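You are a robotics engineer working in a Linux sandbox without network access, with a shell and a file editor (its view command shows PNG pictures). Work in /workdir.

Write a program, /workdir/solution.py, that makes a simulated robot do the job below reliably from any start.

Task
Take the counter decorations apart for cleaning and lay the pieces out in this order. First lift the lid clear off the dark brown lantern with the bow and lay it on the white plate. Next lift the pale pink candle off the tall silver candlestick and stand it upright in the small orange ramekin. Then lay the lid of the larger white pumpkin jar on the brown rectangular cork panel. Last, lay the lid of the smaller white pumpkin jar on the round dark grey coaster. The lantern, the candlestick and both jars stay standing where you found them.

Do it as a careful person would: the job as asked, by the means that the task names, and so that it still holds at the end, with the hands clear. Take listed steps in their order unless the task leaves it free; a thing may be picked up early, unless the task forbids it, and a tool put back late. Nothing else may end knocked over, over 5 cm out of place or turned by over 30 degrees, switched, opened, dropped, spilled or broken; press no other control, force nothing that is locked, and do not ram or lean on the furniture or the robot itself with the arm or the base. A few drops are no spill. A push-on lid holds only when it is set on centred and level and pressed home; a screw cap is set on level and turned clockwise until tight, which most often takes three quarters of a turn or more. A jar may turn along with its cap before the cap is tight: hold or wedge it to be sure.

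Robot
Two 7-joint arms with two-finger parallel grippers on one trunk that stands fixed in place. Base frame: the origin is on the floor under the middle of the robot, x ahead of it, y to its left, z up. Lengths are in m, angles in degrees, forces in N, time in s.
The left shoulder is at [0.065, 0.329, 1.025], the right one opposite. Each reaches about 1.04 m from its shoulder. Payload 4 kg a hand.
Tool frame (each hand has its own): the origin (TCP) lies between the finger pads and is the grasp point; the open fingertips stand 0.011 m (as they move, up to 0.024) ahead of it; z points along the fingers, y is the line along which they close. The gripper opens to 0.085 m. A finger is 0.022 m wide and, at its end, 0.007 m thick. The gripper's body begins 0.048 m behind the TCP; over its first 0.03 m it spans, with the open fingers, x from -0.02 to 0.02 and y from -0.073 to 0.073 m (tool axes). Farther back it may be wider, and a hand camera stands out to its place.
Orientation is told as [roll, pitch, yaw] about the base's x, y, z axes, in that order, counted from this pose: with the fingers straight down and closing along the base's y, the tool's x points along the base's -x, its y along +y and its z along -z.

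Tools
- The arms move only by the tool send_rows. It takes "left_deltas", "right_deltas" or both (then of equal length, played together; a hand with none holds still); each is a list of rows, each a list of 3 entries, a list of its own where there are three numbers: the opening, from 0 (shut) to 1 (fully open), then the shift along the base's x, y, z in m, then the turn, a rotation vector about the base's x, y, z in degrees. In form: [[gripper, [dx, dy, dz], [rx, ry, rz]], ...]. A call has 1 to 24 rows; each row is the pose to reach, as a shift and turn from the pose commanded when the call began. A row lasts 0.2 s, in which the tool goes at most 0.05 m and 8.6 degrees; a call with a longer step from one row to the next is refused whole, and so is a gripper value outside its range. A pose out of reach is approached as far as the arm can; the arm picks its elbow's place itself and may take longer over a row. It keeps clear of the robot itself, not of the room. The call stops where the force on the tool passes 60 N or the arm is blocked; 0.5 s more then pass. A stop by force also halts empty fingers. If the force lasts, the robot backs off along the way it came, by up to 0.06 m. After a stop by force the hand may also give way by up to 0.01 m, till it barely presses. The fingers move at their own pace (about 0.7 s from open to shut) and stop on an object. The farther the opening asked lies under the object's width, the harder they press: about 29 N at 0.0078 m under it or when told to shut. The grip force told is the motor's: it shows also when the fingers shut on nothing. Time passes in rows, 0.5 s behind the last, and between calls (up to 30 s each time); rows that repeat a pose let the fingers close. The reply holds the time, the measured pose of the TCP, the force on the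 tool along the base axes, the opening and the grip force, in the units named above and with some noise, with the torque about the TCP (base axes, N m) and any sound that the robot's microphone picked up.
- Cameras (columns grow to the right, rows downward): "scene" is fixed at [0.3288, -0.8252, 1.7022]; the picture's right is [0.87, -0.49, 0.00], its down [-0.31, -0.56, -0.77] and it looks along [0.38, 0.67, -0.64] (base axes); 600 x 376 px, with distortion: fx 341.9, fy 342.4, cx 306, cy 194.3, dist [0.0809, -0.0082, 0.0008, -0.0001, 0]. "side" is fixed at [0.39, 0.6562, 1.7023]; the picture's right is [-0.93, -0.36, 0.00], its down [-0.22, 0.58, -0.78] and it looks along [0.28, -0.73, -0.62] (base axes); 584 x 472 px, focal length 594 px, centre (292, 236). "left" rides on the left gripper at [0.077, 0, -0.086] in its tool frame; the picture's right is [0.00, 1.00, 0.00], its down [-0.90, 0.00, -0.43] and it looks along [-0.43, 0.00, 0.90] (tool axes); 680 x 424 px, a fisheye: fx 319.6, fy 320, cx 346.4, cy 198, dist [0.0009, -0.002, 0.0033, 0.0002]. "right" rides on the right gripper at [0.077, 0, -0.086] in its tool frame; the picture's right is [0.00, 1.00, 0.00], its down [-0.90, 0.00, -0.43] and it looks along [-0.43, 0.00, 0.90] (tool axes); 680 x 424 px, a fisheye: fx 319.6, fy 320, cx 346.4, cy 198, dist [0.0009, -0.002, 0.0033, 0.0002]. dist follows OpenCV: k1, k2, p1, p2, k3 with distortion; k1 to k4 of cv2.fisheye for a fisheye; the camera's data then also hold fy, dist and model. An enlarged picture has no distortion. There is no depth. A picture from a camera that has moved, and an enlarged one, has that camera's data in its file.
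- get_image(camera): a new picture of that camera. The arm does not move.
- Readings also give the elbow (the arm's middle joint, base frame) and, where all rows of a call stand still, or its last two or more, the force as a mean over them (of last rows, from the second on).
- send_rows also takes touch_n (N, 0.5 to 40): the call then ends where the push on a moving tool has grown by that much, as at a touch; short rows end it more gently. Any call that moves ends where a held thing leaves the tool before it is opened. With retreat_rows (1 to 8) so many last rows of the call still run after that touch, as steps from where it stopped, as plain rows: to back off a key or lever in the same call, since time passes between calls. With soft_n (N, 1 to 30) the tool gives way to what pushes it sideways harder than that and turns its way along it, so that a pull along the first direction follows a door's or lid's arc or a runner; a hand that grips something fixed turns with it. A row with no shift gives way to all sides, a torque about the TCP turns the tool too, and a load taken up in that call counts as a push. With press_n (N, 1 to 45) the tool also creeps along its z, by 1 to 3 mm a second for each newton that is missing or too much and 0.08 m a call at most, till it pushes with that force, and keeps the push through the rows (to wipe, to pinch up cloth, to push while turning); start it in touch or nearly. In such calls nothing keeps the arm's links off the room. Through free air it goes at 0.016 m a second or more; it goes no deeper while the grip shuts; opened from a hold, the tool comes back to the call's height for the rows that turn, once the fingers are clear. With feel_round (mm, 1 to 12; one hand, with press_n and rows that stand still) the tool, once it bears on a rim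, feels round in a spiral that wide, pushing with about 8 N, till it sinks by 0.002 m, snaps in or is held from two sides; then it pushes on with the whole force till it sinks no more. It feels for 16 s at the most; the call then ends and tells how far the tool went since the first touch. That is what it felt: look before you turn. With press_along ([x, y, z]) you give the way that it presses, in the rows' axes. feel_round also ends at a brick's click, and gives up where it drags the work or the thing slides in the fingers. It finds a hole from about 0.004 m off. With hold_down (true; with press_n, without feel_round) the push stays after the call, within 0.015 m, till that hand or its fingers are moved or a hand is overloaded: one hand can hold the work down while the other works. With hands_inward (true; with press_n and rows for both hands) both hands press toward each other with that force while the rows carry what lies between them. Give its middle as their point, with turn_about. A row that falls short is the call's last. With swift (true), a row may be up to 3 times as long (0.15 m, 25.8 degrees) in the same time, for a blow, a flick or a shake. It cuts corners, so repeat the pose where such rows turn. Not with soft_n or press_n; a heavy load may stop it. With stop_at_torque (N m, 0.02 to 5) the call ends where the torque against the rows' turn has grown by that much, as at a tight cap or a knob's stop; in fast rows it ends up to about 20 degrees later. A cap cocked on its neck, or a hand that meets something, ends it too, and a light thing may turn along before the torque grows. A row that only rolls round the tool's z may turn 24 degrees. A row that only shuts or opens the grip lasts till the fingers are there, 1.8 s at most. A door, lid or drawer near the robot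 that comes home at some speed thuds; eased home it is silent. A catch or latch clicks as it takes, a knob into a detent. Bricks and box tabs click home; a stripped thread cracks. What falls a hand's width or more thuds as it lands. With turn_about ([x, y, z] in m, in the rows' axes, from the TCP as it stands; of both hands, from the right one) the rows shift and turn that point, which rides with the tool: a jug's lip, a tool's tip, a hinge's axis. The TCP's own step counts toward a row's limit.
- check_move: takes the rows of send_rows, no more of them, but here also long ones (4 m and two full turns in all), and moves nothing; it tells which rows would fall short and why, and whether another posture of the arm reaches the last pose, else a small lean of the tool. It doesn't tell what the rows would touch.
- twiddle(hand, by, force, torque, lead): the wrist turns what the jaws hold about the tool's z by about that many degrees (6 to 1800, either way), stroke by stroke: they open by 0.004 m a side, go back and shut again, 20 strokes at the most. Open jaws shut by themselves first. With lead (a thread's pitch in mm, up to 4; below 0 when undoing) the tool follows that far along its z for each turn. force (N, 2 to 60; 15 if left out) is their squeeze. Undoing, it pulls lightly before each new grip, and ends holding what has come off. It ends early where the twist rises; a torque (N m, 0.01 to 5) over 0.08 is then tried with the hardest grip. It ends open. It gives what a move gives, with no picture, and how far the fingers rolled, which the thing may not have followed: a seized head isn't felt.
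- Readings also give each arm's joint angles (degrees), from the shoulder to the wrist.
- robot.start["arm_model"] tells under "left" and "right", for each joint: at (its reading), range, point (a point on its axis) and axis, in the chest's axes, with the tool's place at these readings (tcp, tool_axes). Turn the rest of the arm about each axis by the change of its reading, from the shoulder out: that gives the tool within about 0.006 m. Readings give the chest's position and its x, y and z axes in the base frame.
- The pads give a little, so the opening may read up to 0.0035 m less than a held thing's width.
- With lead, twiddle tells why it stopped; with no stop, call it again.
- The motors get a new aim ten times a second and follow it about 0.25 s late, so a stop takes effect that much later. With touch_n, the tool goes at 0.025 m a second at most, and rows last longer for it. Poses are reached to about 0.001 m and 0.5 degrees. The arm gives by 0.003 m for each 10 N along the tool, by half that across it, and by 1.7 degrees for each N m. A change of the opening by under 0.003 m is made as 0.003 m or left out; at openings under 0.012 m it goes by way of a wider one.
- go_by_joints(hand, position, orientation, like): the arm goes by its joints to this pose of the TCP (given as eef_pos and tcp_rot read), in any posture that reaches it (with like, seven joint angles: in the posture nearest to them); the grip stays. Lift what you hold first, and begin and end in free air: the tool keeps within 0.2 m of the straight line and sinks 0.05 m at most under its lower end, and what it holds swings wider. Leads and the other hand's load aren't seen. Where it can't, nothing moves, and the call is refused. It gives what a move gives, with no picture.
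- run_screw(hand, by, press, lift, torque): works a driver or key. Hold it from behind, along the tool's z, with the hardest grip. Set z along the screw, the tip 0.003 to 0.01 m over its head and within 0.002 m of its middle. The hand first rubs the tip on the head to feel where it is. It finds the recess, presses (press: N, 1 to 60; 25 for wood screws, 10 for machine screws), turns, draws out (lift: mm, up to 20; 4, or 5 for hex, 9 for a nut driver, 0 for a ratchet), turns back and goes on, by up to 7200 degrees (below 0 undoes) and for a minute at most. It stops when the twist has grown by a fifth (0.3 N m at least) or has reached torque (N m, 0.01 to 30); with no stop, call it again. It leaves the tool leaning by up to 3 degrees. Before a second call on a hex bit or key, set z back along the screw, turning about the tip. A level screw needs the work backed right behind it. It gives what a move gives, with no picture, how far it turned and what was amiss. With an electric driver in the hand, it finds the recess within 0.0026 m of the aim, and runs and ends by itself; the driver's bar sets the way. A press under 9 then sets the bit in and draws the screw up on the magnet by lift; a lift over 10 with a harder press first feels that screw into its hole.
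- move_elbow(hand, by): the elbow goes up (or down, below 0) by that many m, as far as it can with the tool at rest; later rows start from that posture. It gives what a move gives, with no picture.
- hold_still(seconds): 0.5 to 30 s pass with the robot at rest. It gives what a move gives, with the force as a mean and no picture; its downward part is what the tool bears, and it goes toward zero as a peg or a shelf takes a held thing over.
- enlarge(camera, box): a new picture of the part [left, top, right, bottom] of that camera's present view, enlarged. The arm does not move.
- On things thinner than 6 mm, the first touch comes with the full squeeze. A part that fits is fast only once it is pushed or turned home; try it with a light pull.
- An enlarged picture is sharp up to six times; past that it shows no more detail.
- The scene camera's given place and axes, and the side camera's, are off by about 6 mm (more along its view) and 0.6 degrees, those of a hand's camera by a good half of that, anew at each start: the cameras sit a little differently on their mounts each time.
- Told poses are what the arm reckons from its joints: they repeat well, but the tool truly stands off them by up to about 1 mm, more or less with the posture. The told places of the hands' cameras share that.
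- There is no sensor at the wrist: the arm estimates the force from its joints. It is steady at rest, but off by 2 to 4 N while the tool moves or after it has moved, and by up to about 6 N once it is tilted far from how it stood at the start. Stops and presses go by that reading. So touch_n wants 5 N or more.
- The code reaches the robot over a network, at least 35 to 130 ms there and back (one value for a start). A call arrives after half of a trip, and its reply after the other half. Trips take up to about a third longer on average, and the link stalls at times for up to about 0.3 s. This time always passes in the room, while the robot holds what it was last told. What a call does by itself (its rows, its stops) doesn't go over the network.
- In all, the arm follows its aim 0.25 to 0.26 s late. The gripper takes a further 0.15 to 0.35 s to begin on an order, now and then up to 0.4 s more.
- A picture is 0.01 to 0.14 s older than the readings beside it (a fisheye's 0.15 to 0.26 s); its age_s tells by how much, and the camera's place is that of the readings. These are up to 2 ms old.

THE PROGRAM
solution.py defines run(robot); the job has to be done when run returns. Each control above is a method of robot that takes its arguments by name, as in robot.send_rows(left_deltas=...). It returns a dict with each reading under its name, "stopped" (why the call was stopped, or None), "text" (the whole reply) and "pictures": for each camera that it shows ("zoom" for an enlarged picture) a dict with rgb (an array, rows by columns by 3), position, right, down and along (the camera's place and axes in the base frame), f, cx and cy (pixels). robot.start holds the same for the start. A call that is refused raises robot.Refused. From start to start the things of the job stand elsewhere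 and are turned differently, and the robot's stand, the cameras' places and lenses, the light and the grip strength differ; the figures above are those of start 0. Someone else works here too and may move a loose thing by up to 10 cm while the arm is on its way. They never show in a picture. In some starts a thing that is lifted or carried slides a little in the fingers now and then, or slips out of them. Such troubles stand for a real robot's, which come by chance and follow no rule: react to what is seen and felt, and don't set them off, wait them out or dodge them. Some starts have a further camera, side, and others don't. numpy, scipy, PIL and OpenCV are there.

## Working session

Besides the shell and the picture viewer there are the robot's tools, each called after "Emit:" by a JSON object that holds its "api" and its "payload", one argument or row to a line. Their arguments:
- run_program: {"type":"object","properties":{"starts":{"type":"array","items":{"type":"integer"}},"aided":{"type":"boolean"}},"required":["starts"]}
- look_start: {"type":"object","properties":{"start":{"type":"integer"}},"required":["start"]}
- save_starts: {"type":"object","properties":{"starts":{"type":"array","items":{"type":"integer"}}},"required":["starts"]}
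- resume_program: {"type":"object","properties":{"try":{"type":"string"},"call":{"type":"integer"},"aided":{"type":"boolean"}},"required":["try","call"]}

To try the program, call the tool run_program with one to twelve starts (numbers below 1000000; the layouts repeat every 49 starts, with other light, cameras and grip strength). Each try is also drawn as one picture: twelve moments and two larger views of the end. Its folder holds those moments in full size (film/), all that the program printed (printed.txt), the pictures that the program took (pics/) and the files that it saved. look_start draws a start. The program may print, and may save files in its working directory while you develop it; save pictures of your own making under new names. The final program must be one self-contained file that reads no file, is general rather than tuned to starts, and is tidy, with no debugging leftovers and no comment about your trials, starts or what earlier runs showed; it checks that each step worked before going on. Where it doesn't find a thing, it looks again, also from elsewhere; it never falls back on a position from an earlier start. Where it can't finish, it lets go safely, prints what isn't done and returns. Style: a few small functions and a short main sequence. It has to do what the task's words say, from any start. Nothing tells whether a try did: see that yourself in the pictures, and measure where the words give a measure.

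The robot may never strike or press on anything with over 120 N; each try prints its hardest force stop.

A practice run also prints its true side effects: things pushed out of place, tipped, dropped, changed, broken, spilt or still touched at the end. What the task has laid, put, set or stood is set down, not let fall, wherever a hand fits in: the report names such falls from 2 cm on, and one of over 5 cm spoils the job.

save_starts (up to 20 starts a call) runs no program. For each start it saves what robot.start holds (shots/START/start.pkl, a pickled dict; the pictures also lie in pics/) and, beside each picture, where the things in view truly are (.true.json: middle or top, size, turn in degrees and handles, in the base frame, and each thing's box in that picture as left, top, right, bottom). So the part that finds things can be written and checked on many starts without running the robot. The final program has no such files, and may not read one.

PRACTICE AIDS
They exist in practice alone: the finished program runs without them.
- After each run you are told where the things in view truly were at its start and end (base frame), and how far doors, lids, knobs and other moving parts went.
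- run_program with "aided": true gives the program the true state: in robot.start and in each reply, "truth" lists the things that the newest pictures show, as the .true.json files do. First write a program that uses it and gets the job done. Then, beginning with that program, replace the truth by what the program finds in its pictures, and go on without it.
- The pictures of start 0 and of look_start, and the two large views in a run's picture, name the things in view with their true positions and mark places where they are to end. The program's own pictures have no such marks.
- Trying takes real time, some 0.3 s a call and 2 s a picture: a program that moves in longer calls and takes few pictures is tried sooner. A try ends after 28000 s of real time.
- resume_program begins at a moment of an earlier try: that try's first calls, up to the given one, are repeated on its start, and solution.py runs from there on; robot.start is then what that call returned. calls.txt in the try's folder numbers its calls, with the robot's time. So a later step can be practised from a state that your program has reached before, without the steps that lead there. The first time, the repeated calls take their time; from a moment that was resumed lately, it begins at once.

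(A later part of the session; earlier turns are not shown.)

Emit:
{"api": "run_program", "payload": {
  "starts": [126,127,128,129,130,131,132,133],
  "aided": false
}}

```text
start 126: the program ran to its end; ended at 410 s after 176 calls; force stops 0; side effects: none; picture: runs/059_start126/film.png
truly, at the start (base frame, m): lantern lid middle [0.62, 0.2, 1.154], turned -90.0 degrees; side plate middle [0.624, 0.003, 0.925], turned 174.0 degrees; mauve cone candle middle [0.62, 0.37, 1.265], turned -90.0 degrees; orange ramekin middle [0.845, 0.135, 0.938], turned -6.0 degrees; large pumpkin jar lid middle [0.88, -0.13, 1.131], turned -90.0 degrees; blistered cork panel middle [0.602, -0.225, 0.922], turned -18.0 degrees; small pumpkin jar lid middle [0.85, -0.345, 1.111], turned -90.0 degrees; slate coaster middle [0.584, -0.418, 0.918], turned 129.0 degrees; silver candlestick middle [0.62, 0.37, 1.065], turned -90.0 degrees; brown candle lantern middle [0.612, 0.2, 1.057], turned -90.0 degrees; sewing basket lid middle [0.629, -0.64, 1.094], turned to -0.0 degrees (shut 0.0, open 100.0); home catalogue middle [0.618, 0.643, 0.991], turned -96.0 degrees; home catalogue middle [0.619, 0.624, 0.952], turned -86.0 degrees; home catalogue middle [0.63, 0.633, 0.979], turned -90.0 degrees; home catalogue middle [0.632, 0.626, 0.967], turned -89.0 degrees; wicker sewing basket middle [0.63, -0.64, 0.997], turned -90.0 degrees
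truly, at the end (base frame, m): lantern lid middle [0.624, 0.001, 0.952], turned -89.0 degrees; side plate middle [0.624, 0.003, 0.925], turned 174.0 degrees; mauve cone candle middle [0.844, 0.138, 0.969], turned -105.0 degrees; orange ramekin middle [0.845, 0.135, 0.938], turned -6.0 degrees; large pumpkin jar lid middle [0.604, -0.222, 0.961], turned -118.0 degrees; blistered cork panel middle [0.602, -0.225, 0.922], turned -18.0 degrees; small pumpkin jar lid middle [0.591, -0.415, 0.953], turned -136.0 degrees; slate coaster middle [0.584, -0.418, 0.918], turned 129.0 degrees; silver candlestick middle [0.62, 0.37, 1.065], turned -90.0 degrees
truly, parts that move: sewing basket lid turns from 0 (shut) to 100 (open) degrees: -0 at the start, -0 to -0 on the way, -0 at the end; baking cabinet top drawer slides from 0 (shut) to 420 (open) mm: 0 at the start, 0 to 0 on the way, 0 at the end; china cupboard right door turns from 0 (shut) to 100 (open) degrees: 0 at the start, 0 to 0 on the way, 0 at the end
Trouble: the candle does not sit well in the fingers.
Trouble: the left arm fell short: stopped in row 1 (right hand): the held thing left the tool; the commanded pose is now the measured one.

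start 127: the program ran to its end; ended at 356 s after 143 calls; force stops 0; side effects: none; picture: runs/059_start127/film.png
truly, at the start (base frame, m): lantern lid middle [0.62, 0.2, 1.154], turned -90.0 degrees; side plate middle [0.6, -0.02, 0.925], turned -90.0 degrees; mauve cone candle middle [0.62, 0.37, 1.265], turned -90.0 degrees; orange ramekin middle [0.799, 0.268, 0.938], turned -20.0 degrees; large pumpkin jar lid middle [0.88, -0.13, 1.131], turned -90.0 degrees; blistered cork panel middle [0.62, -0.21, 0.922], turned 0.0 degrees; small pumpkin jar lid middle [0.85, -0.345, 1.111], turned -90.0 degrees; slate coaster middle [0.598, -0.405, 0.918], turned -29.0 degrees; silver candlestick middle [0.62, 0.37, 1.065], turned -90.0 degrees; brown candle lantern middle [0.612, 0.2, 1.057], turned -90.0 degrees; sewing basket lid middle [0.629, -0.64, 1.094], turned to -0.0 degrees (shut 0.0, open 100.0); home catalogue middle [0.618, 0.643, 0.991], turned -96.0 degrees; home catalogue middle [0.619, 0.624, 0.952], turned -86.0 degrees; home catalogue middle [0.63, 0.633, 0.979], turned -90.0 degrees; home catalogue middle [0.632, 0.626, 0.967], turned -89.0 degrees; wicker sewing basket middle [0.63, -0.64, 0.997], turned -90.0 degrees
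truly, at the end (base frame, m): lantern lid middle [0.6, -0.02, 0.952], turned -89.0 degrees; side plate middle [0.6, -0.02, 0.925], turned -90.0 degrees; mauve cone candle middle [0.8, 0.268, 0.969], turned -60.0 degrees; orange ramekin middle [0.799, 0.268, 0.938], turned -21.0 degrees; large pumpkin jar lid middle [0.625, -0.206, 0.961], turned -112.0 degrees; blistered cork panel middle [0.62, -0.21, 0.922], turned 0.0 degrees; small pumpkin jar lid middle [0.598, -0.396, 0.953], turned -64.0 degrees; slate coaster middle [0.598, -0.405, 0.918], turned -29.0 degrees; silver candlestick middle [0.62, 0.37, 1.065], turned -90.0 degrees
truly, parts that move: sewing basket lid turns from 0 (shut) to 100 (open) degrees: -0 at the start, -0 to -0 on the way, -0 at the end; baking cabinet top drawer slides from 0 (shut) to 420 (open) mm: 0 at the start, 0 to 0 on the way, 0 at the end; china cupboard right door turns from 0 (shut) to 100 (open) degrees: 0 at the start, 0 to 0 on the way, 0 at the end

start 128: the program ran to its end; ended at 364 s after 141 calls; force stops 0; side effects: none; picture: runs/059_start128/film.png
truly, at the start (base frame, m): lantern lid middle [0.62, 0.2, 1.154], turned -90.0 degrees; side plate middle [0.6, -0.02, 0.925], turned -90.0 degrees; mauve cone candle middle [0.62, 0.37, 1.265], turned -90.0 degrees; orange ramekin middle [0.812, 0.266, 0.938], turned -1.0 degrees; large pumpkin jar lid middle [0.88, -0.13, 1.131], turned -90.0 degrees; blistered cork panel middle [0.62, -0.21, 0.922], turned 0.0 degrees; small pumpkin jar lid middle [0.85, -0.345, 1.111], turned -90.0 degrees; slate coaster middle [0.673, -0.42, 0.918], turned -25.0 degrees; silver candlestick middle [0.62, 0.37, 1.065], turned -90.0 degrees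; brown candle lantern middle [0.612, 0.2, 1.057], turned -90.0 degrees; sewing basket lid middle [0.629, -0.64, 1.094], turned to -0.0 degrees (shut 0.0, open 100.0); home catalogue middle [0.618, 0.643, 0.991], turned -96.0 degrees; home catalogue middle [0.619, 0.624, 0.952], turned -86.0 degrees; home catalogue middle [0.63, 0.633, 0.979], turned -90.0 degrees; home catalogue middle [0.632, 0.626, 0.967], turned -89.0 degrees; wicker sewing basket middle [0.63, -0.64, 0.997], turned -90.0 degrees
truly, at the end (base frame, m): lantern lid middle [0.6, -0.02, 0.952], turned -89.0 degrees; side plate middle [0.6, -0.02, 0.925], turned -90.0 degrees; mauve cone candle middle [0.818, 0.263, 0.969], turned -64.0 degrees; orange ramekin middle [0.812, 0.266, 0.938], turned -1.0 degrees; large pumpkin jar lid middle [0.628, -0.208, 0.961], turned -111.0 degrees; blistered cork panel middle [0.62, -0.21, 0.922], turned 0.0 degrees; small pumpkin jar lid middle [0.68, -0.416, 0.953], turned -124.0 degrees; slate coaster middle [0.673, -0.42, 0.918], turned -25.0 degrees; silver candlestick middle [0.62, 0.37, 1.065], turned -90.0 degrees
truly, parts that move: sewing basket lid turns from 0 (shut) to 100 (open) degrees: -0 at the start, -0 to -0 on the way, -0 at the end; baking cabinet top drawer slides from 0 (shut) to 420 (open) mm: 0 at the start, 0 to 0 on the way, 0 at the end; china cupboard right door turns from 0 (shut) to 100 (open) degrees: 0 at the start, 0 to 0 on the way, 0 at the end

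start 129: the program ran to its end; ended at 371 s after 138 calls; force stops 0; side effects: none; picture: runs/059_start129/film.png
truly, at the start (base frame, m): lantern lid middle [0.67, 0.2, 1.154], turned -90.0 degrees; side plate middle [0.603, -0.03, 0.925], turned -94.0 degrees; mauve cone candle middle [0.67, 0.37, 1.265], turned -90.0 degrees; orange ramekin middle [0.864, 0.248, 0.938], turned 170.0 degrees; large pumpkin jar lid middle [0.93, -0.13, 1.131], turned -90.0 degrees; blistered cork panel middle [0.67, -0.21, 0.922], turned 0.0 degrees; small pumpkin jar lid middle [0.9, -0.345, 1.111], turned -90.0 degrees; slate coaster middle [0.612, -0.346, 0.918], turned 90.0 degrees; silver candlestick middle [0.67, 0.37, 1.065], turned -90.0 degrees; brown candle lantern middle [0.662, 0.2, 1.057], turned -90.0 degrees; sewing basket lid middle [0.679, -0.64, 1.094], turned to -0.0 degrees (shut 0.0, open 100.0); home catalogue middle [0.668, 0.643, 0.991], turned -96.0 degrees; home catalogue middle [0.669, 0.624, 0.952], turned -86.0 degrees
truly, at the end (base frame, m): lantern lid middle [0.603, -0.03, 0.952], turned -89.0 degrees; side plate middle [0.603, -0.03, 0.925], turned -94.0 degrees; mauve cone candle middle [0.865, 0.245, 0.969], turned -67.0 degrees; orange ramekin middle [0.864, 0.248, 0.938], turned 170.0 degrees; large pumpkin jar lid middle [0.673, -0.215, 0.961], turned -104.0 degrees; blistered cork panel middle [0.67, -0.21, 0.922], turned 0.0 degrees; small pumpkin jar lid middle [0.611, -0.341, 0.953], turned -52.0 degrees; slate coaster middle [0.612, -0.346, 0.918], turned 90.0 degrees
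truly, parts that move: sewing basket lid turns from 0 (shut) to 100 (open) degrees: -0 at the start, -0 to -0 on the way, -0 at the end; baking cabinet top drawer slides from 0 (shut) to 420 (open) mm: 0 at the start, 0 to 0 on the way, 0 at the end; china cupboard right door turns from 0 (shut) to 100 (open) degrees: 0 at the start, 0 to 0 on the way, 0 at the end

start 130: the program ran to its end; ended at 349 s after 140 calls; force stops 0; side effects: none; picture: runs/059_start130/film.png
truly, at the start (base frame, m): lantern lid middle [0.62, 0.2, 1.154], turned -90.0 degrees; side plate middle [0.6, -0.02, 0.925], turned -90.0 degrees; mauve cone candle middle [0.62, 0.37, 1.265], turned -90.0 degrees; orange ramekin middle [0.784, 0.216, 0.938], turned 35.0 degrees; large pumpkin jar lid middle [0.88, -0.13, 1.131], turned -90.0 degrees; blistered cork panel middle [0.62, -0.21, 0.922], turned 0.0 degrees; small pumpkin jar lid middle [0.85, -0.345, 1.111], turned -90.0 degrees; slate coaster middle [0.544, -0.383, 0.918], turned -173.0 degrees; silver candlestick middle [0.62, 0.37, 1.065], turned -90.0 degrees; brown candle lantern middle [0.612, 0.2, 1.057], turned -90.0 degrees; sewing basket lid middle [0.629, -0.64, 1.094], turned to -0.0 degrees (shut 0.0, open 100.0); home catalogue middle [0.618, 0.643, 0.991], turned -96.0 degrees; home catalogue middle [0.619, 0.624, 0.952], turned -86.0 degrees; home catalogue middle [0.63, 0.633, 0.979], turned -90.0 degrees; home catalogue middle [0.632, 0.626, 0.967], turned -89.0 degrees; wicker sewing basket middle [0.63, -0.64, 0.997], turned -90.0 degrees
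truly, at the end (base frame, m): lantern lid middle [0.599, -0.019, 0.952], turned -89.0 degrees; side plate middle [0.6, -0.02, 0.925], turned -90.0 degrees; mauve cone candle middle [0.787, 0.215, 0.969], turned -59.0 degrees; orange ramekin middle [0.784, 0.216, 0.938], turned 35.0 degrees; large pumpkin jar lid middle [0.625, -0.21, 0.961], turned -114.0 degrees; blistered cork panel middle [0.62, -0.21, 0.922], turned 0.0 degrees; small pumpkin jar lid middle [0.547, -0.382, 0.953], turned -141.0 degrees; slate coaster middle [0.544, -0.383, 0.918], turned -173.0 degrees; silver candlestick middle [0.62, 0.37, 1.065], turned -90.0 degrees
truly, parts that move: sewing basket lid turns from 0 (shut) to 100 (open) degrees: -0 at the start, -0 to -0 on the way, -0 at the end; baking cabinet top drawer slides from 0 (shut) to 420 (open) mm: 0 at the start, 0 to 0 on the way, 0 at the end; china cupboard right door turns from 0 (shut) to 100 (open) degrees: 0 at the start, 0 to 0 on the way, 0 at the end

start 131: the program ran to its end; ended at 360 s after 139 calls; force stops 0; side effects: none; picture: runs/059_start131/film.png
truly, at the start (base frame, m): lantern lid middle [0.62, 0.2, 1.154], turned -90.0 degrees; side plate middle [0.6, -0.02, 0.925], turned -90.0 degrees; mauve cone candle middle [0.62, 0.37, 1.265], turned -90.0 degrees; orange ramekin middle [0.88, 0.075, 0.938], turned 168.0 degrees; large pumpkin jar lid middle [0.88, -0.13, 1.131], turned -90.0 degrees; blistered cork panel middle [0.62, -0.21, 0.922], turned 0.0 degrees; small pumpkin jar lid middle [0.85, -0.345, 1.111], turned -90.0 degrees; slate coaster middle [0.526, -0.338, 0.918], turned -175.0 degrees; silver candlestick middle [0.62, 0.37, 1.065], turned -90.0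 degrees; brown candle lantern middle [0.612, 0.2, 1.057], turned -90.0 degrees; sewing basket lid middle [0.629, -0.64, 1.094], turned to -0.0 degrees (shut 0.0, open 100.0); home catalogue middle [0.618, 0.643, 0.991], turned -96.0 degrees; home catalogue middle [0.619, 0.624, 0.952], turned -86.0 degrees; home catalogue middle [0.63, 0.633, 0.979], turned -90.0 degrees; home catalogue middle [0.632, 0.626, 0.967], turned -89.0 degrees; wicker sewing basket middle [0.63, -0.64, 0.997], turned -90.0 degrees
truly, at the end (base frame, m): lantern lid middle [0.599, -0.02, 0.952], turned -89.0 degrees; side plate middle [0.6, -0.02, 0.925], turned -90.0 degrees; mauve cone candle middle [0.88, 0.077, 0.969], turned -122.0 degrees; orange ramekin middle [0.88, 0.075, 0.938], turned 168.0 degrees; large pumpkin jar lid middle [0.625, -0.207, 0.961], turned -113.0 degrees; blistered cork panel middle [0.62, -0.21, 0.922], turned 0.0 degrees; small pumpkin jar lid middle [0.523, -0.329, 0.953], turned -42.0 degrees; slate coaster middle [0.526, -0.338, 0.918], turned -175.0 degrees; silver candlestick middle [0.62, 0.37, 1.065], turned -90.0 degrees
truly, parts that move: sewing basket lid turns from 0 (shut) to 100 (open) degrees: -0 at the start, -0 to -0 on the way, -0 at the end; baking cabinet top drawer slides from 0 (shut) to 420 (open) mm: 0 at the start, 0 to 0 on the way, 0 at the end; china cupboard right door turns from 0 (shut) to 100 (open) degrees: 0 at the start, 0 to 0 on the way, 0 at the end

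start 132: the program ran to its end; ended at 370 s after 142 calls; force stops 0; side effects: none; picture: runs/059_start132/film.png
truly, at the start (base frame, m): lantern lid middle [0.62, 0.2, 1.154], turned -90.0 degrees; side plate middle [0.6, -0.02, 0.925], turned -90.0 degrees; mauve cone candle middle [0.62, 0.37, 1.265], turned -90.0 degrees; orange ramekin middle [0.832, 0.269, 0.938], turned -127.0 degrees; large pumpkin jar lid middle [0.88, -0.13, 1.131], turned -90.0 degrees; blistered cork panel middle [0.62, -0.21, 0.922], turned 0.0 degrees; small pumpkin jar lid middle [0.85, -0.345, 1.111], turned -90.0 degrees; slate coaster middle [0.517, -0.378, 0.918], turned 85.0 degrees; silver candlestick middle [0.62, 0.37, 1.065], turned -90.0 degrees; brown candle lantern middle [0.612, 0.2, 1.057], turned -90.0 degrees; sewing basket lid middle [0.629, -0.64, 1.094], turned to -0.0 degrees (shut 0.0, open 100.0); home catalogue middle [0.618, 0.643, 0.991], turned -96.0 degrees; home catalogue middle [0.619, 0.624, 0.952], turned -86.0 degrees; home catalogue middle [0.63, 0.633, 0.979], turned -90.0 degrees; home catalogue middle [0.632, 0.626, 0.967], turned -89.0 degrees; wicker sewing basket middle [0.63, -0.64, 0.997], turned -90.0 degrees
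truly, at the end (base frame, m): lantern lid middle [0.599, -0.02, 0.952], turned -89.0 degrees; side plate middle [0.6, -0.02, 0.925], turned -90.0 degrees; mauve cone candle middle [0.831, 0.27, 0.969], turned -71.0 degrees; orange ramekin middle [0.832, 0.269, 0.938], turned -128.0 degrees; large pumpkin jar lid middle [0.627, -0.205, 0.961], turned -112.0 degrees; blistered cork panel middle [0.62, -0.21, 0.922], turned 0.0 degrees; small pumpkin jar lid middle [0.512, -0.373, 0.953], turned -44.0 degrees; slate coaster middle [0.517, -0.378, 0.918], turned 85.0 degrees; silver candlestick middle [0.62, 0.37, 1.065], turned -90.0 degrees
truly, parts that move: sewing basket lid turns from 0 (shut) to 100 (open) degrees: -0 at the start, -0 to -0 on the way, -0 at the end; baking cabinet top drawer slides from 0 (shut) to 420 (open) mm: 0 at the start, 0 to 0 on the way, 0 at the end; china cupboard right door turns from 0 (shut) to 100 (open) degrees: 0 at the start, 0 to 0 on the way, 0 at the end

start 133: the program ran to its end; ended at 364 s after 141 calls; force stops 0; side effects: none; picture: runs/059_start133/film.png
truly, at the start (base frame, m): lantern lid middle [0.62, 0.2, 1.154], turned -90.0 degrees; side plate middle [0.559, -0.007, 0.925], turned 89.0 degrees; mauve cone candle middle [0.62, 0.37, 1.265], turned -90.0 degrees; orange ramekin middle [0.758, 0.177, 0.938], turned -154.0 degrees; large pumpkin jar lid middle [0.88, -0.13, 1.131], turned -90.0 degrees; blistered cork panel middle [0.6, -0.229, 0.922], turned 174.0 degrees; small pumpkin jar lid middle [0.85, -0.345, 1.111], turned -90.0 degrees; slate coaster middle [0.543, -0.423, 0.918], turned 158.0 degrees; silver candlestick middle [0.62, 0.37, 1.065], turned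 -90.0 degrees; brown candle lantern middle [0.612, 0.2, 1.057], turned -90.0 degrees; sewing basket lid middle [0.629, -0.64, 1.094], turned to -0.0 degrees (shut 0.0, open 100.0); home catalogue middle [0.618, 0.643, 0.991], turned -96.0 degrees; home catalogue middle [0.619, 0.624, 0.952], turned -86.0 degrees; home catalogue middle [0.63, 0.633, 0.979], turned -90.0 degrees; home catalogue middle [0.632, 0.626, 0.967], turned -89.0 degrees; wicker sewing basket middle [0.63, -0.64, 0.997], turned -90.0 degrees
truly, at the end (base frame, m): lantern lid middle [0.561, -0.007, 0.952], turned -89.0 degrees; side plate middle [0.559, -0.007, 0.925], turned 89.0 degrees; mauve cone candle middle [0.761, 0.174, 0.969], turned -54.0 degrees; orange ramekin middle [0.758, 0.177, 0.938], turned -154.0 degrees; large pumpkin jar lid middle [0.604, -0.23, 0.961], turned -118.0 degrees; blistered cork panel middle [0.6, -0.229, 0.922], turned 174.0 degrees; small pumpkin jar lid middle [0.543, -0.419, 0.953], turned -56.0 degrees; slate coaster middle [0.543, -0.422, 0.918], turned 158.0 degrees; silver candlestick middle [0.62, 0.37, 1.065], turned -90.0 degrees
truly, parts that move: sewing basket lid turns from 0 (shut) to 100 (open) degrees: -0 at the start, -0 to -0 on the way, -0 at the end; baking cabinet top drawer slides from 0 (shut) to 420 (open) mm: 0 at the start, 0 to 0 on the way, 0 at the end; china cupboard right door turns from 0 (shut) to 100 (open) degrees: 0 at the start, 0 to 0 on the way, 0 at the end
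```

View /workdir/runs/059_start126/film.png

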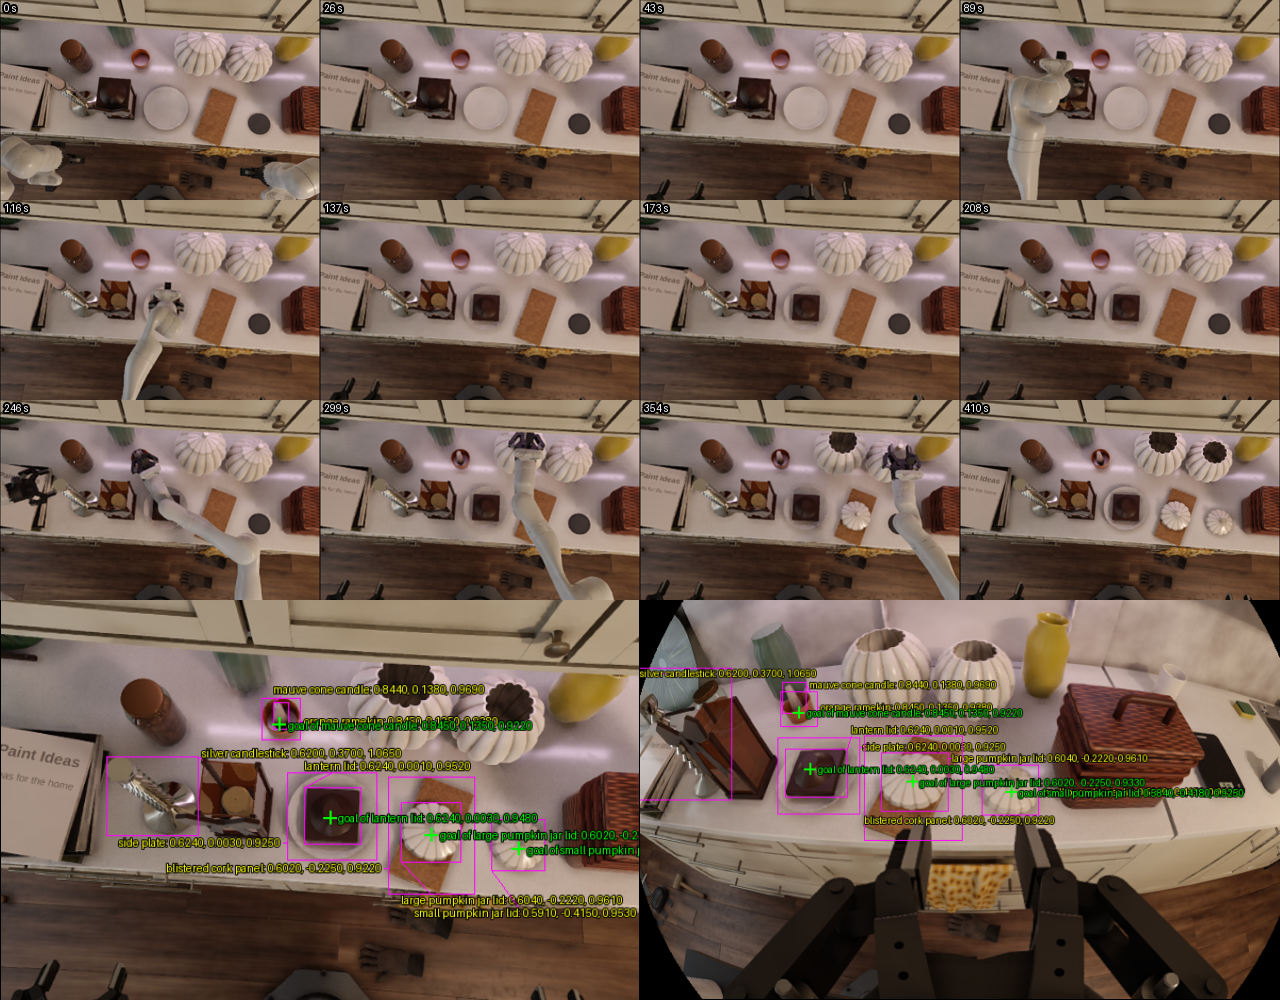

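```bash
md5sum /workdir/solution.py; mkdir -p /workdir/dev/v10; cp /workdir/dev/r_*.py /workdir/solution.py /workdir/dev/v10/
```

```text
0559735472cef04b736bcf3aadf22c84  /workdir/solution.py
```

Emit:
{"api": "run_program", "payload": {
  "starts": [36,37,38,39,40,41,42,43,44,45],
  "aided": false
}}

```text
start 36: the program ran to its end; ended at 874 s after 409 calls; force stops 0; side effects: lantern lid was dropped, not set down; lantern lid was let fall 24 cm into its place; picture: runs/060_start36/film.png
truly, at the start (base frame, m): lantern lid middle [0.62, 0.2, 1.154], turned -90.0 degrees; side plate middle [0.606, -0.008, 0.925], turned -78.0 degrees; mauve cone candle middle [0.62, 0.37, 1.265], turned -90.0 degrees; orange ramekin middle [0.759, 0.266, 0.938], turned -100.0 degrees; large pumpkin jar lid middle [0.88, -0.13, 1.131], turned -90.0 degrees; blistered cork panel middle [0.62, -0.21, 0.922], turned 0.0 degrees; small pumpkin jar lid middle [0.85, -0.345, 1.111], turned -90.0 degrees; slate coaster middle [0.564, -0.367, 0.918], turned -163.0 degrees; silver candlestick middle [0.62, 0.37, 1.065], turned -90.0 degrees; brown candle lantern middle [0.612, 0.2, 1.057], turned -90.0 degrees; sewing basket lid middle [0.629, -0.64, 1.094], turned to -0.0 degrees (shut 0.0, open 100.0); home catalogue middle [0.618, 0.643, 0.991], turned -96.0 degrees; home catalogue middle [0.619, 0.624, 0.952], turned -86.0 degrees; home catalogue middle [0.63, 0.633, 0.979], turned -90.0 degrees; home catalogue middle [0.632, 0.626, 0.967], turned -89.0 degrees; wicker sewing basket middle [0.63, -0.64, 0.997], turned -90.0 degrees
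truly, at the end (base frame, m): lantern lid middle [0.783, -0.023, 0.945], turned 128.0 degrees; side plate middle [0.609, -0.008, 0.925], turned -58.0 degrees; mauve cone candle middle [0.62, 0.37, 1.265], turned -90.0 degrees; orange ramekin middle [0.759, 0.266, 0.938], turned -100.0 degrees; large pumpkin jar lid middle [0.88, -0.13, 1.131], turned -90.0 degrees; blistered cork panel middle [0.62, -0.21, 0.922], turned 0.0 degrees; small pumpkin jar lid middle [0.85, -0.345, 1.111], turned -90.0 degrees; slate coaster middle [0.564, -0.367, 0.918], turned -163.0 degrees; silver candlestick middle [0.62, 0.37, 1.065], turned -90.0 degrees
truly, parts that move: sewing basket lid turns from 0 (shut) to 100 (open) degrees: -0 at the start, -0 to -0 on the way, -0 at the end; baking cabinet top drawer slides from 0 (shut) to 420 (open) mm: 0 at the start, 0 to 0 on the way, 0 at the end
Trouble: the left arm fell short: stopped in row 7 (left hand): the held thing left the tool; the commanded pose is now the measured one.
Trouble: the lantern lid is not to be seen.
Trouble: the lantern lid is not to be seen.
Trouble: the lantern lid is not to be seen.
Not done: the lantern lid has not been laid out on the plate.
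Not done: the candle has not been laid out on the ramekin.
Not done: the large lid has not been laid out on the cork panel.
Not done: the small lid has not been laid out on the coaster.

start 37: the program ran to its end; ended at 346 s after 142 calls; force stops 0; side effects: none; picture: runs/060_start37/film.png
truly, at the start (base frame, m): lantern lid middle [0.62, 0.2, 1.154], turned -90.0 degrees; side plate middle [0.6, -0.02, 0.925], turned -90.0 degrees; mauve cone candle middle [0.62, 0.37, 1.265], turned -90.0 degrees; orange ramekin middle [0.82, 0.254, 0.938], turned 140.0 degrees; large pumpkin jar lid middle [0.88, -0.13, 1.131], turned -90.0 degrees; blistered cork panel middle [0.62, -0.21, 0.922], turned 0.0 degrees; small pumpkin jar lid middle [0.85, -0.345, 1.111], turned -90.0 degrees; slate coaster middle [0.567, -0.371, 0.918], turned 140.0 degrees; silver candlestick middle [0.62, 0.37, 1.065], turned -90.0 degrees; brown candle lantern middle [0.612, 0.2, 1.057], turned -90.0 degrees; sewing basket lid middle [0.629, -0.64, 1.094], turned to -0.0 degrees (shut 0.0, open 100.0); home catalogue middle [0.618, 0.643, 0.991], turned -96.0 degrees; home catalogue middle [0.619, 0.624, 0.952], turned -86.0 degrees; home catalogue middle [0.63, 0.633, 0.979], turned -90.0 degrees; home catalogue middle [0.632, 0.626, 0.967], turned -89.0 degrees; wicker sewing basket middle [0.63, -0.64, 0.997], turned -90.0 degrees
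truly, at the end (base frame, m): lantern lid middle [0.601, -0.019, 0.952], turned -89.0 degrees; side plate middle [0.6, -0.02, 0.925], turned -90.0 degrees; mauve cone candle middle [0.819, 0.256, 0.969], turned -67.0 degrees; orange ramekin middle [0.82, 0.254, 0.938], turned 139.0 degrees; large pumpkin jar lid middle [0.625, -0.206, 0.961], turned -111.0 degrees; blistered cork panel middle [0.62, -0.21, 0.922], turned 0.0 degrees; small pumpkin jar lid middle [0.564, -0.363, 0.953], turned -49.0 degrees; slate coaster middle [0.567, -0.371, 0.918], turned 140.0 degrees; silver candlestick middle [0.62, 0.37, 1.065], turned -90.0 degrees
truly, parts that move: sewing basket lid turns from 0 (shut) to 100 (open) degrees: -0 at the start, -0 to -0 on the way, -0 at the end; baking cabinet top drawer slides from 0 (shut) to 420 (open) mm: 0 at the start, 0 to 0 on the way, 0 at the end; china cupboard right door turns from 0 (shut) to 100 (open) degrees: 0 at the start, 0 to 0 on the way, 0 at the end

start 38: the program ran to its end; ended at 347 s after 140 calls; force stops 0; side effects: none; picture: runs/060_start38/film.png
truly, at the start (base frame, m): lantern lid middle [0.62, 0.2, 1.154], turned -90.0 degrees; side plate middle [0.6, -0.02, 0.925], turned -90.0 degrees; mauve cone candle middle [0.62, 0.37, 1.265], turned -90.0 degrees; orange ramekin middle [0.812, 0.129, 0.938], turned -48.0 degrees; large pumpkin jar lid middle [0.88, -0.13, 1.131], turned -90.0 degrees; blistered cork panel middle [0.587, -0.22, 0.922], turned -172.0 degrees; small pumpkin jar lid middle [0.85, -0.345, 1.111], turned -90.0 degrees; slate coaster middle [0.679, -0.412, 0.918], turned 79.0 degrees; silver candlestick middle [0.62, 0.37, 1.065], turned -90.0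 degrees; brown candle lantern middle [0.612, 0.2, 1.057], turned -90.0 degrees; sewing basket lid middle [0.629, -0.64, 1.094], turned to -0.0 degrees (shut 0.0, open 100.0); home catalogue middle [0.618, 0.643, 0.991], turned -96.0 degrees; home catalogue middle [0.619, 0.624, 0.952], turned -86.0 degrees; home catalogue middle [0.63, 0.633, 0.979], turned -90.0 degrees; home catalogue middle [0.632, 0.626, 0.967], turned -89.0 degrees; wicker sewing basket middle [0.63, -0.64, 0.997], turned -90.0 degrees
truly, at the end (base frame, m): lantern lid middle [0.6, -0.021, 0.952], turned -90.0 degrees; side plate middle [0.6, -0.02, 0.925], turned -90.0 degrees; mauve cone candle middle [0.81, 0.128, 0.969], turned -81.0 degrees; orange ramekin middle [0.812, 0.129, 0.938], turned -48.0 degrees; large pumpkin jar lid middle [0.591, -0.219, 0.961], turned -119.0 degrees; blistered cork panel middle [0.587, -0.22, 0.922], turned -172.0 degrees; small pumpkin jar lid middle [0.68, -0.403, 0.953], turned -82.0 degrees; slate coaster middle [0.679, -0.412, 0.918], turned 79.0 degrees; silver candlestick middle [0.62, 0.37, 1.065], turned -90.0 degrees
truly, parts that move: sewing basket lid turns from 0 (shut) to 100 (open) degrees: -0 at the start, -0 to -0 on the way, -0 at the end; baking cabinet top drawer slides from 0 (shut) to 420 (open) mm: 0 at the start, 0 to 0 on the way, 0 at the end; china cupboard right door turns from 0 (shut) to 100 (open) degrees: 0 at the start, 0 to 0 on the way, 0 at the end

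start 39: the program ran to its end; ended at 361 s after 139 calls; force stops 0; side effects: none; picture: runs/060_start39/film.png
truly, at the start (base frame, m): lantern lid middle [0.62, 0.2, 1.154], turned -90.0 degrees; side plate middle [0.6, -0.02, 0.925], turned -90.0 degrees; mauve cone candle middle [0.62, 0.37, 1.265], turned -90.0 degrees; orange ramekin middle [0.785, 0.178, 0.938], turned -110.0 degrees; large pumpkin jar lid middle [0.88, -0.13, 1.131], turned -90.0 degrees; blistered cork panel middle [0.574, -0.207, 0.922], turned 4.0 degrees; small pumpkin jar lid middle [0.85, -0.345, 1.111], turned -90.0 degrees; slate coaster middle [0.631, -0.427, 0.918], turned -101.0 degrees; silver candlestick middle [0.62, 0.37, 1.065], turned -90.0 degrees; brown candle lantern middle [0.612, 0.2, 1.057], turned -90.0 degrees; sewing basket lid middle [0.629, -0.64, 1.094], turned to -0.0 degrees (shut 0.0, open 100.0); home catalogue middle [0.618, 0.643, 0.991], turned -96.0 degrees; home catalogue middle [0.619, 0.624, 0.952], turned -86.0 degrees; home catalogue middle [0.63, 0.633, 0.979], turned -90.0 degrees; home catalogue middle [0.632, 0.626, 0.967], turned -89.0 degrees; wicker sewing basket middle [0.63, -0.64, 0.997], turned -90.0 degrees
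truly, at the end (base frame, m): lantern lid middle [0.601, -0.019, 0.952], turned -89.0 degrees; side plate middle [0.6, -0.02, 0.925], turned -90.0 degrees; mauve cone candle middle [0.786, 0.176, 0.969], turned -64.0 degrees; orange ramekin middle [0.785, 0.178, 0.938], turned -110.0 degrees; large pumpkin jar lid middle [0.575, -0.209, 0.961], turned -118.0 degrees; blistered cork panel middle [0.574, -0.207, 0.922], turned 3.0 degrees; small pumpkin jar lid middle [0.635, -0.425, 0.953], turned -112.0 degrees; slate coaster middle [0.631, -0.427, 0.918], turned -101.0 degrees; silver candlestick middle [0.62, 0.37, 1.065], turned -90.0 degrees
truly, parts that move: sewing basket lid turns from 0 (shut) to 100 (open) degrees: -0 at the start, -0 to -0 on the way, -0 at the end; baking cabinet top drawer slides from 0 (shut) to 420 (open) mm: 0 at the start, 0 to 0 on the way, 0 at the end; china cupboard right door turns from 0 (shut) to 100 (open) degrees: 0 at the start, 0 to 0 on the way, 0 at the end

start 40: the program ran to its end; ended at 365 s after 141 calls; force stops 0; side effects: none; picture: runs/060_start40/film.png
truly, at the start (base frame, m): lantern lid middle [0.67, 0.2, 1.154], turned -90.0 degrees; side plate middle [0.65, -0.02, 0.925], turned -90.0 degrees; mauve cone candle middle [0.67, 0.37, 1.265], turned -90.0 degrees; orange ramekin middle [0.861, 0.251, 0.938], turned 13.0 degrees; large pumpkin jar lid middle [0.93, -0.13, 1.131], turned -90.0 degrees; blistered cork panel middle [0.67, -0.21, 0.922], turned 0.0 degrees; small pumpkin jar lid middle [0.9, -0.345, 1.111], turned -90.0 degrees; slate coaster middle [0.635, -0.437, 0.918], turned -180.0 degrees; silver candlestick middle [0.67, 0.37, 1.065], turned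 -90.0 degrees; brown candle lantern middle [0.662, 0.2, 1.057], turned -90.0 degrees; sewing basket lid middle [0.679, -0.64, 1.094], turned to -0.0 degrees (shut 0.0, open 100.0); home catalogue middle [0.668, 0.643, 0.991], turned -96.0 degrees; home catalogue middle [0.669, 0.624, 0.952], turned -86.0 degrees
truly, at the end (base frame, m): lantern lid middle [0.647, -0.018, 0.952], turned -89.0 degrees; side plate middle [0.65, -0.02, 0.925], turned -90.0 degrees; mauve cone candle middle [0.863, 0.245, 0.969], turned -66.0 degrees; orange ramekin middle [0.861, 0.251, 0.938], turned 13.0 degrees; large pumpkin jar lid middle [0.676, -0.21, 0.961], turned -107.0 degrees; blistered cork panel middle [0.67, -0.21, 0.922], turned 0.0 degrees; small pumpkin jar lid middle [0.643, -0.437, 0.953], turned -129.0 degrees; slate coaster middle [0.635, -0.437, 0.918], turned -180.0 degrees
truly, parts that move: sewing basket lid turns from 0 (shut) to 100 (open) degrees: -0 at the start, -0 to -0 on the way, -0 at the end; baking cabinet top drawer slides from 0 (shut) to 420 (open) mm: 0 at the start, 0 to 0 on the way, 0 at the end; china cupboard right door turns from 0 (shut) to 100 (open) degrees: 0 at the start, 0 to 0 on the way, 0 at the end

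start 41: the program ran to its end; ended at 364 s after 139 calls; force stops 0; side effects: none; picture: runs/060_start41/film.png
truly, at the start (base frame, m): lantern lid middle [0.67, 0.15, 1.154], turned -90.0 degrees; side plate middle [0.646, -0.08, 0.925], turned -92.0 degrees; mauve cone candle middle [0.67, 0.32, 1.265], turned -90.0 degrees; orange ramekin middle [0.863, 0.066, 0.938], turned -178.0 degrees; large pumpkin jar lid middle [0.93, -0.18, 1.131], turned -90.0 degrees; blistered cork panel middle [0.67, -0.26, 0.922], turned 0.0 degrees; small pumpkin jar lid middle [0.9, -0.395, 1.111], turned -90.0 degrees; slate coaster middle [0.702, -0.42, 0.918], turned -121.0 degrees; silver candlestick middle [0.67, 0.32, 1.065], turned -90.0 degrees; brown candle lantern middle [0.662, 0.15, 1.057], turned -90.0 degrees; home catalogue middle [0.668, 0.593, 0.991], turned -96.0 degrees; home catalogue middle [0.669, 0.574, 0.952], turned -86.0 degrees; home catalogue middle [0.68, 0.583, 0.979], turned -90.0 degrees; home catalogue middle [0.682, 0.576, 0.967], turned -89.0 degrees; home catalogue middle [0.674, 0.581, 0.937], turned -86.0 degrees; home catalogue middle [0.67, 0.586, 0.923], turned -95.0 degrees
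truly, at the end (base frame, m): lantern lid middle [0.647, -0.08, 0.952], turned -88.0 degrees; side plate middle [0.646, -0.08, 0.925], turned -92.0 degrees; mauve cone candle middle [0.86, 0.066, 0.969], turned -66.0 degrees; orange ramekin middle [0.863, 0.066, 0.938], turned -178.0 degrees; large pumpkin jar lid middle [0.676, -0.26, 0.961], turned -109.0 degrees; blistered cork panel middle [0.67, -0.26, 0.922], turned 0.0 degrees; small pumpkin jar lid middle [0.701, -0.417, 0.953], turned -76.0 degrees; slate coaster middle [0.702, -0.419, 0.918], turned -121.0 degrees
truly, parts that move: baking cabinet top drawer slides from 0 (shut) to 420 (open) mm: 0 at the start, 0 to 0 on the way, 0 at the end; china cupboard right door turns from 0 (shut) to 100 (open) degrees: 0 at the start, 0 to 0 on the way, 0 at the end; sewing basket lid turns from 0 (shut) to 100 (open) degrees: -0 at the start, -0 to -0 on the way, -0 at the end

start 42: the program ran to its end; ended at 417 s after 178 calls; force stops 0; side effects: none; picture: runs/060_start42/film.png
truly, at the start (base frame, m): lantern lid middle [0.62, 0.2, 1.154], turned -90.0 degrees; side plate middle [0.59, 0.001, 0.925], turned 85.0 degrees; mauve cone candle middle [0.62, 0.37, 1.265], turned -90.0 degrees; orange ramekin middle [0.829, 0.254, 0.938], turned -56.0 degrees; large pumpkin jar lid middle [0.88, -0.13, 1.131], turned -90.0 degrees; blistered cork panel middle [0.62, -0.21, 0.922], turned 0.0 degrees; small pumpkin jar lid middle [0.85, -0.345, 1.111], turned -90.0 degrees; slate coaster middle [0.686, -0.349, 0.918], turned 169.0 degrees; silver candlestick middle [0.62, 0.37, 1.065], turned -90.0 degrees; brown candle lantern middle [0.612, 0.2, 1.057], turned -90.0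 degrees; sewing basket lid middle [0.629, -0.64, 1.094], turned to -0.0 degrees (shut 0.0, open 100.0); home catalogue middle [0.618, 0.643, 0.991], turned -96.0 degrees; home catalogue middle [0.619, 0.624, 0.952], turned -86.0 degrees; home catalogue middle [0.63, 0.633, 0.979], turned -90.0 degrees; home catalogue middle [0.632, 0.626, 0.967], turned -89.0 degrees; wicker sewing basket middle [0.63, -0.64, 0.997], turned -90.0 degrees
truly, at the end (base frame, m): lantern lid middle [0.591, 0.001, 0.952], turned -90.0 degrees; side plate middle [0.59, 0.001, 0.925], turned 85.0 degrees; mauve cone candle middle [0.831, 0.254, 0.969], turned -73.0 degrees; orange ramekin middle [0.829, 0.254, 0.938], turned -56.0 degrees; large pumpkin jar lid middle [0.626, -0.209, 0.961], turned -114.0 degrees; blistered cork panel middle [0.62, -0.21, 0.922], turned 0.0 degrees; small pumpkin jar lid middle [0.685, -0.345, 0.953], turned -60.0 degrees; slate coaster middle [0.686, -0.349, 0.918], turned 169.0 degrees; silver candlestick middle [0.62, 0.37, 1.065], turned -90.0 degrees
truly, parts that move: sewing basket lid turns from 0 (shut) to 100 (open) degrees: -0 at the start, -0 to -0 on the way, -0 at the end; baking cabinet top drawer slides from 0 (shut) to 420 (open) mm: 0 at the start, 0 to 0 on the way, 0 at the end; china cupboard right door turns from 0 (shut) to 100 (open) degrees: 0 at the start, 0 to 0 on the way, 0 at the end
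Trouble: the candle does not sit well in the fingers.

start 43: the program ran to its end; ended at 361 s after 141 calls; force stops 0; side effects: none; picture: runs/060_start43/film.png
truly, at the start (base frame, m): lantern lid middle [0.62, 0.15, 1.154], turned -90.0 degrees; side plate middle [0.6, -0.07, 0.925], turned -90.0 degrees; mauve cone candle middle [0.62, 0.32, 1.265], turned -90.0 degrees; orange ramekin middle [0.947, 0.013, 0.938], turned -7.0 degrees; large pumpkin jar lid middle [0.88, -0.18, 1.131], turned -90.0 degrees; blistered cork panel middle [0.62, -0.26, 0.922], turned 0.0 degrees; small pumpkin jar lid middle [0.85, -0.395, 1.111], turned -90.0 degrees; slate coaster middle [0.549, -0.458, 0.918], turned 10.0 degrees; silver candlestick middle [0.62, 0.32, 1.065], turned -90.0 degrees; brown candle lantern middle [0.612, 0.15, 1.057], turned -90.0 degrees; home catalogue middle [0.618, 0.593, 0.991], turned -96.0 degrees; home catalogue middle [0.619, 0.574, 0.952], turned -86.0 degrees; home catalogue middle [0.63, 0.583, 0.979], turned -90.0 degrees; home catalogue middle [0.632, 0.576, 0.967], turned -89.0 degrees; home catalogue middle [0.624, 0.581, 0.937], turned -86.0 degrees; home catalogue middle [0.62, 0.586, 0.923], turned -95.0 degrees
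truly, at the end (base frame, m): lantern lid middle [0.601, -0.073, 0.952], turned -90.0 degrees; side plate middle [0.6, -0.07, 0.925], turned -90.0 degrees; mauve cone candle middle [0.948, 0.018, 0.969], turned -119.0 degrees; orange ramekin middle [0.947, 0.013, 0.938], turned -7.0 degrees; large pumpkin jar lid middle [0.624, -0.261, 0.961], turned -114.0 degrees; blistered cork panel middle [0.62, -0.26, 0.922], turned 0.0 degrees; small pumpkin jar lid middle [0.553, -0.458, 0.953], turned -151.0 degrees; slate coaster middle [0.55, -0.457, 0.918], turned 10.0 degrees; silver candlestick middle [0.62, 0.32, 1.065], turned -90.0 degrees
truly, parts that move: sewing basket lid turns from 0 (shut) to 100 (open) degrees: -0 at the start, -0 to -0 on the way, -0 at the end; baking cabinet top drawer slides from 0 (shut) to 420 (open) mm: 0 at the start, 0 to 0 on the way, 0 at the end; china cupboard right door turns from 0 (shut) to 100 (open) degrees: 0 at the start, 0 to 0 on the way, 0 at the end

start 44: the program ran to its end; ended at 371 s after 140 calls; force stops 0; side effects: none; picture: runs/060_start44/film.png
truly, at the start (base frame, m): lantern lid middle [0.62, 0.2, 1.154], turned -90.0 degrees; side plate middle [0.6, -0.02, 0.925], turned -90.0 degrees; mauve cone candle middle [0.62, 0.37, 1.265], turned -90.0 degrees; orange ramekin middle [0.818, 0.131, 0.938], turned 121.0 degrees; large pumpkin jar lid middle [0.88, -0.13, 1.131], turned -90.0 degrees; blistered cork panel middle [0.603, -0.219, 0.922], turned -177.0 degrees; small pumpkin jar lid middle [0.85, -0.345, 1.111], turned -90.0 degrees; slate coaster middle [0.626, -0.42, 0.918], turned 170.0 degrees; silver candlestick middle [0.62, 0.37, 1.065], turned -90.0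 degrees; brown candle lantern middle [0.612, 0.2, 1.057], turned -90.0 degrees; sewing basket lid middle [0.629, -0.64, 1.094], turned to -0.0 degrees (shut 0.0, open 100.0); home catalogue middle [0.618, 0.643, 0.991], turned -96.0 degrees; home catalogue middle [0.619, 0.624, 0.952], turned -86.0 degrees; home catalogue middle [0.63, 0.633, 0.979], turned -90.0 degrees; home catalogue middle [0.632, 0.626, 0.967], turned -89.0 degrees; wicker sewing basket middle [0.63, -0.64, 0.997], turned -90.0 degrees
truly, at the end (base frame, m): lantern lid middle [0.599, -0.021, 0.952], turned -89.0 degrees; side plate middle [0.6, -0.02, 0.925], turned -90.0 degrees; mauve cone candle middle [0.817, 0.13, 0.969], turned -84.0 degrees; orange ramekin middle [0.818, 0.131, 0.938], turned 121.0 degrees; large pumpkin jar lid middle [0.604, -0.213, 0.961], turned -117.0 degrees; blistered cork panel middle [0.603, -0.219, 0.922], turned -177.0 degrees; small pumpkin jar lid middle [0.627, -0.414, 0.953], turned -74.0 degrees; slate coaster middle [0.626, -0.42, 0.918], turned 170.0 degrees; silver candlestick middle [0.62, 0.37, 1.065], turned -90.0 degrees
truly, parts that move: sewing basket lid turns from 0 (shut) to 100 (open) degrees: -0 at the start, -0 to -0 on the way, -0 at the end; baking cabinet top drawer slides from 0 (shut) to 420 (open) mm: 0 at the start, 0 to 0 on the way, 0 at the end; china cupboard right door turns from 0 (shut) to 100 (open) degrees: 0 at the start, 0 to 0 on the way, 0 at the end

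start 45: the program ran to its end; ended at 357 s after 137 calls; force stops 0; side effects: none; picture: runs/060_start45/film.png
truly, at the start (base frame, m): lantern lid middle [0.62, 0.15, 1.154], turned -90.0 degrees; side plate middle [0.553, -0.065, 0.925], turned 176.0 degrees; mauve cone candle middle [0.62, 0.32, 1.265], turned -90.0 degrees; orange ramekin middle [0.793, 0.086, 0.938], turned -103.0 degrees; large pumpkin jar lid middle [0.88, -0.18, 1.131], turned -90.0 degrees; blistered cork panel middle [0.62, -0.26, 0.922], turned 0.0 degrees; small pumpkin jar lid middle [0.85, -0.395, 1.111], turned -90.0 degrees; slate coaster middle [0.685, -0.436, 0.918], turned -12.0 degrees; silver candlestick middle [0.62, 0.32, 1.065], turned -90.0 degrees; brown candle lantern middle [0.612, 0.15, 1.057], turned -90.0 degrees; home catalogue middle [0.618, 0.593, 0.991], turned -96.0 degrees; home catalogue middle [0.619, 0.574, 0.952], turned -86.0 degrees; home catalogue middle [0.63, 0.583, 0.979], turned -90.0 degrees; home catalogue middle [0.632, 0.576, 0.967], turned -89.0 degrees; home catalogue middle [0.624, 0.581, 0.937], turned -86.0 degrees; home catalogue middle [0.62, 0.586, 0.923], turned -95.0 degrees
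truly, at the end (base frame, m): lantern lid middle [0.552, -0.066, 0.952], turned -89.0 degrees; side plate middle [0.553, -0.065, 0.925], turned 176.0 degrees; mauve cone candle middle [0.792, 0.088, 0.969], turned -65.0 degrees; orange ramekin middle [0.793, 0.086, 0.938], turned -104.0 degrees; large pumpkin jar lid middle [0.624, -0.257, 0.961], turned -113.0 degrees; blistered cork panel middle [0.62, -0.26, 0.922], turned 0.0 degrees; small pumpkin jar lid middle [0.684, -0.431, 0.953], turned -72.0 degrees; slate coaster middle [0.685, -0.435, 0.918], turned -12.0 degrees; silver candlestick middle [0.62, 0.32, 1.065], turned -90.0 degrees
truly, parts that move: sewing basket lid turns from 0 (shut) to 100 (open) degrees: -0 at the start, -0 to -0 on the way, -0 at the end; baking cabinet top drawer slides from 0 (shut) to 420 (open) mm: 0 at the start, 0 to 0 on the way, 0 at the end; china cupboard right door turns from 0 (shut) to 100 (open) degrees: 0 at the start, 0 to 0 on the way, 0 at the end
```

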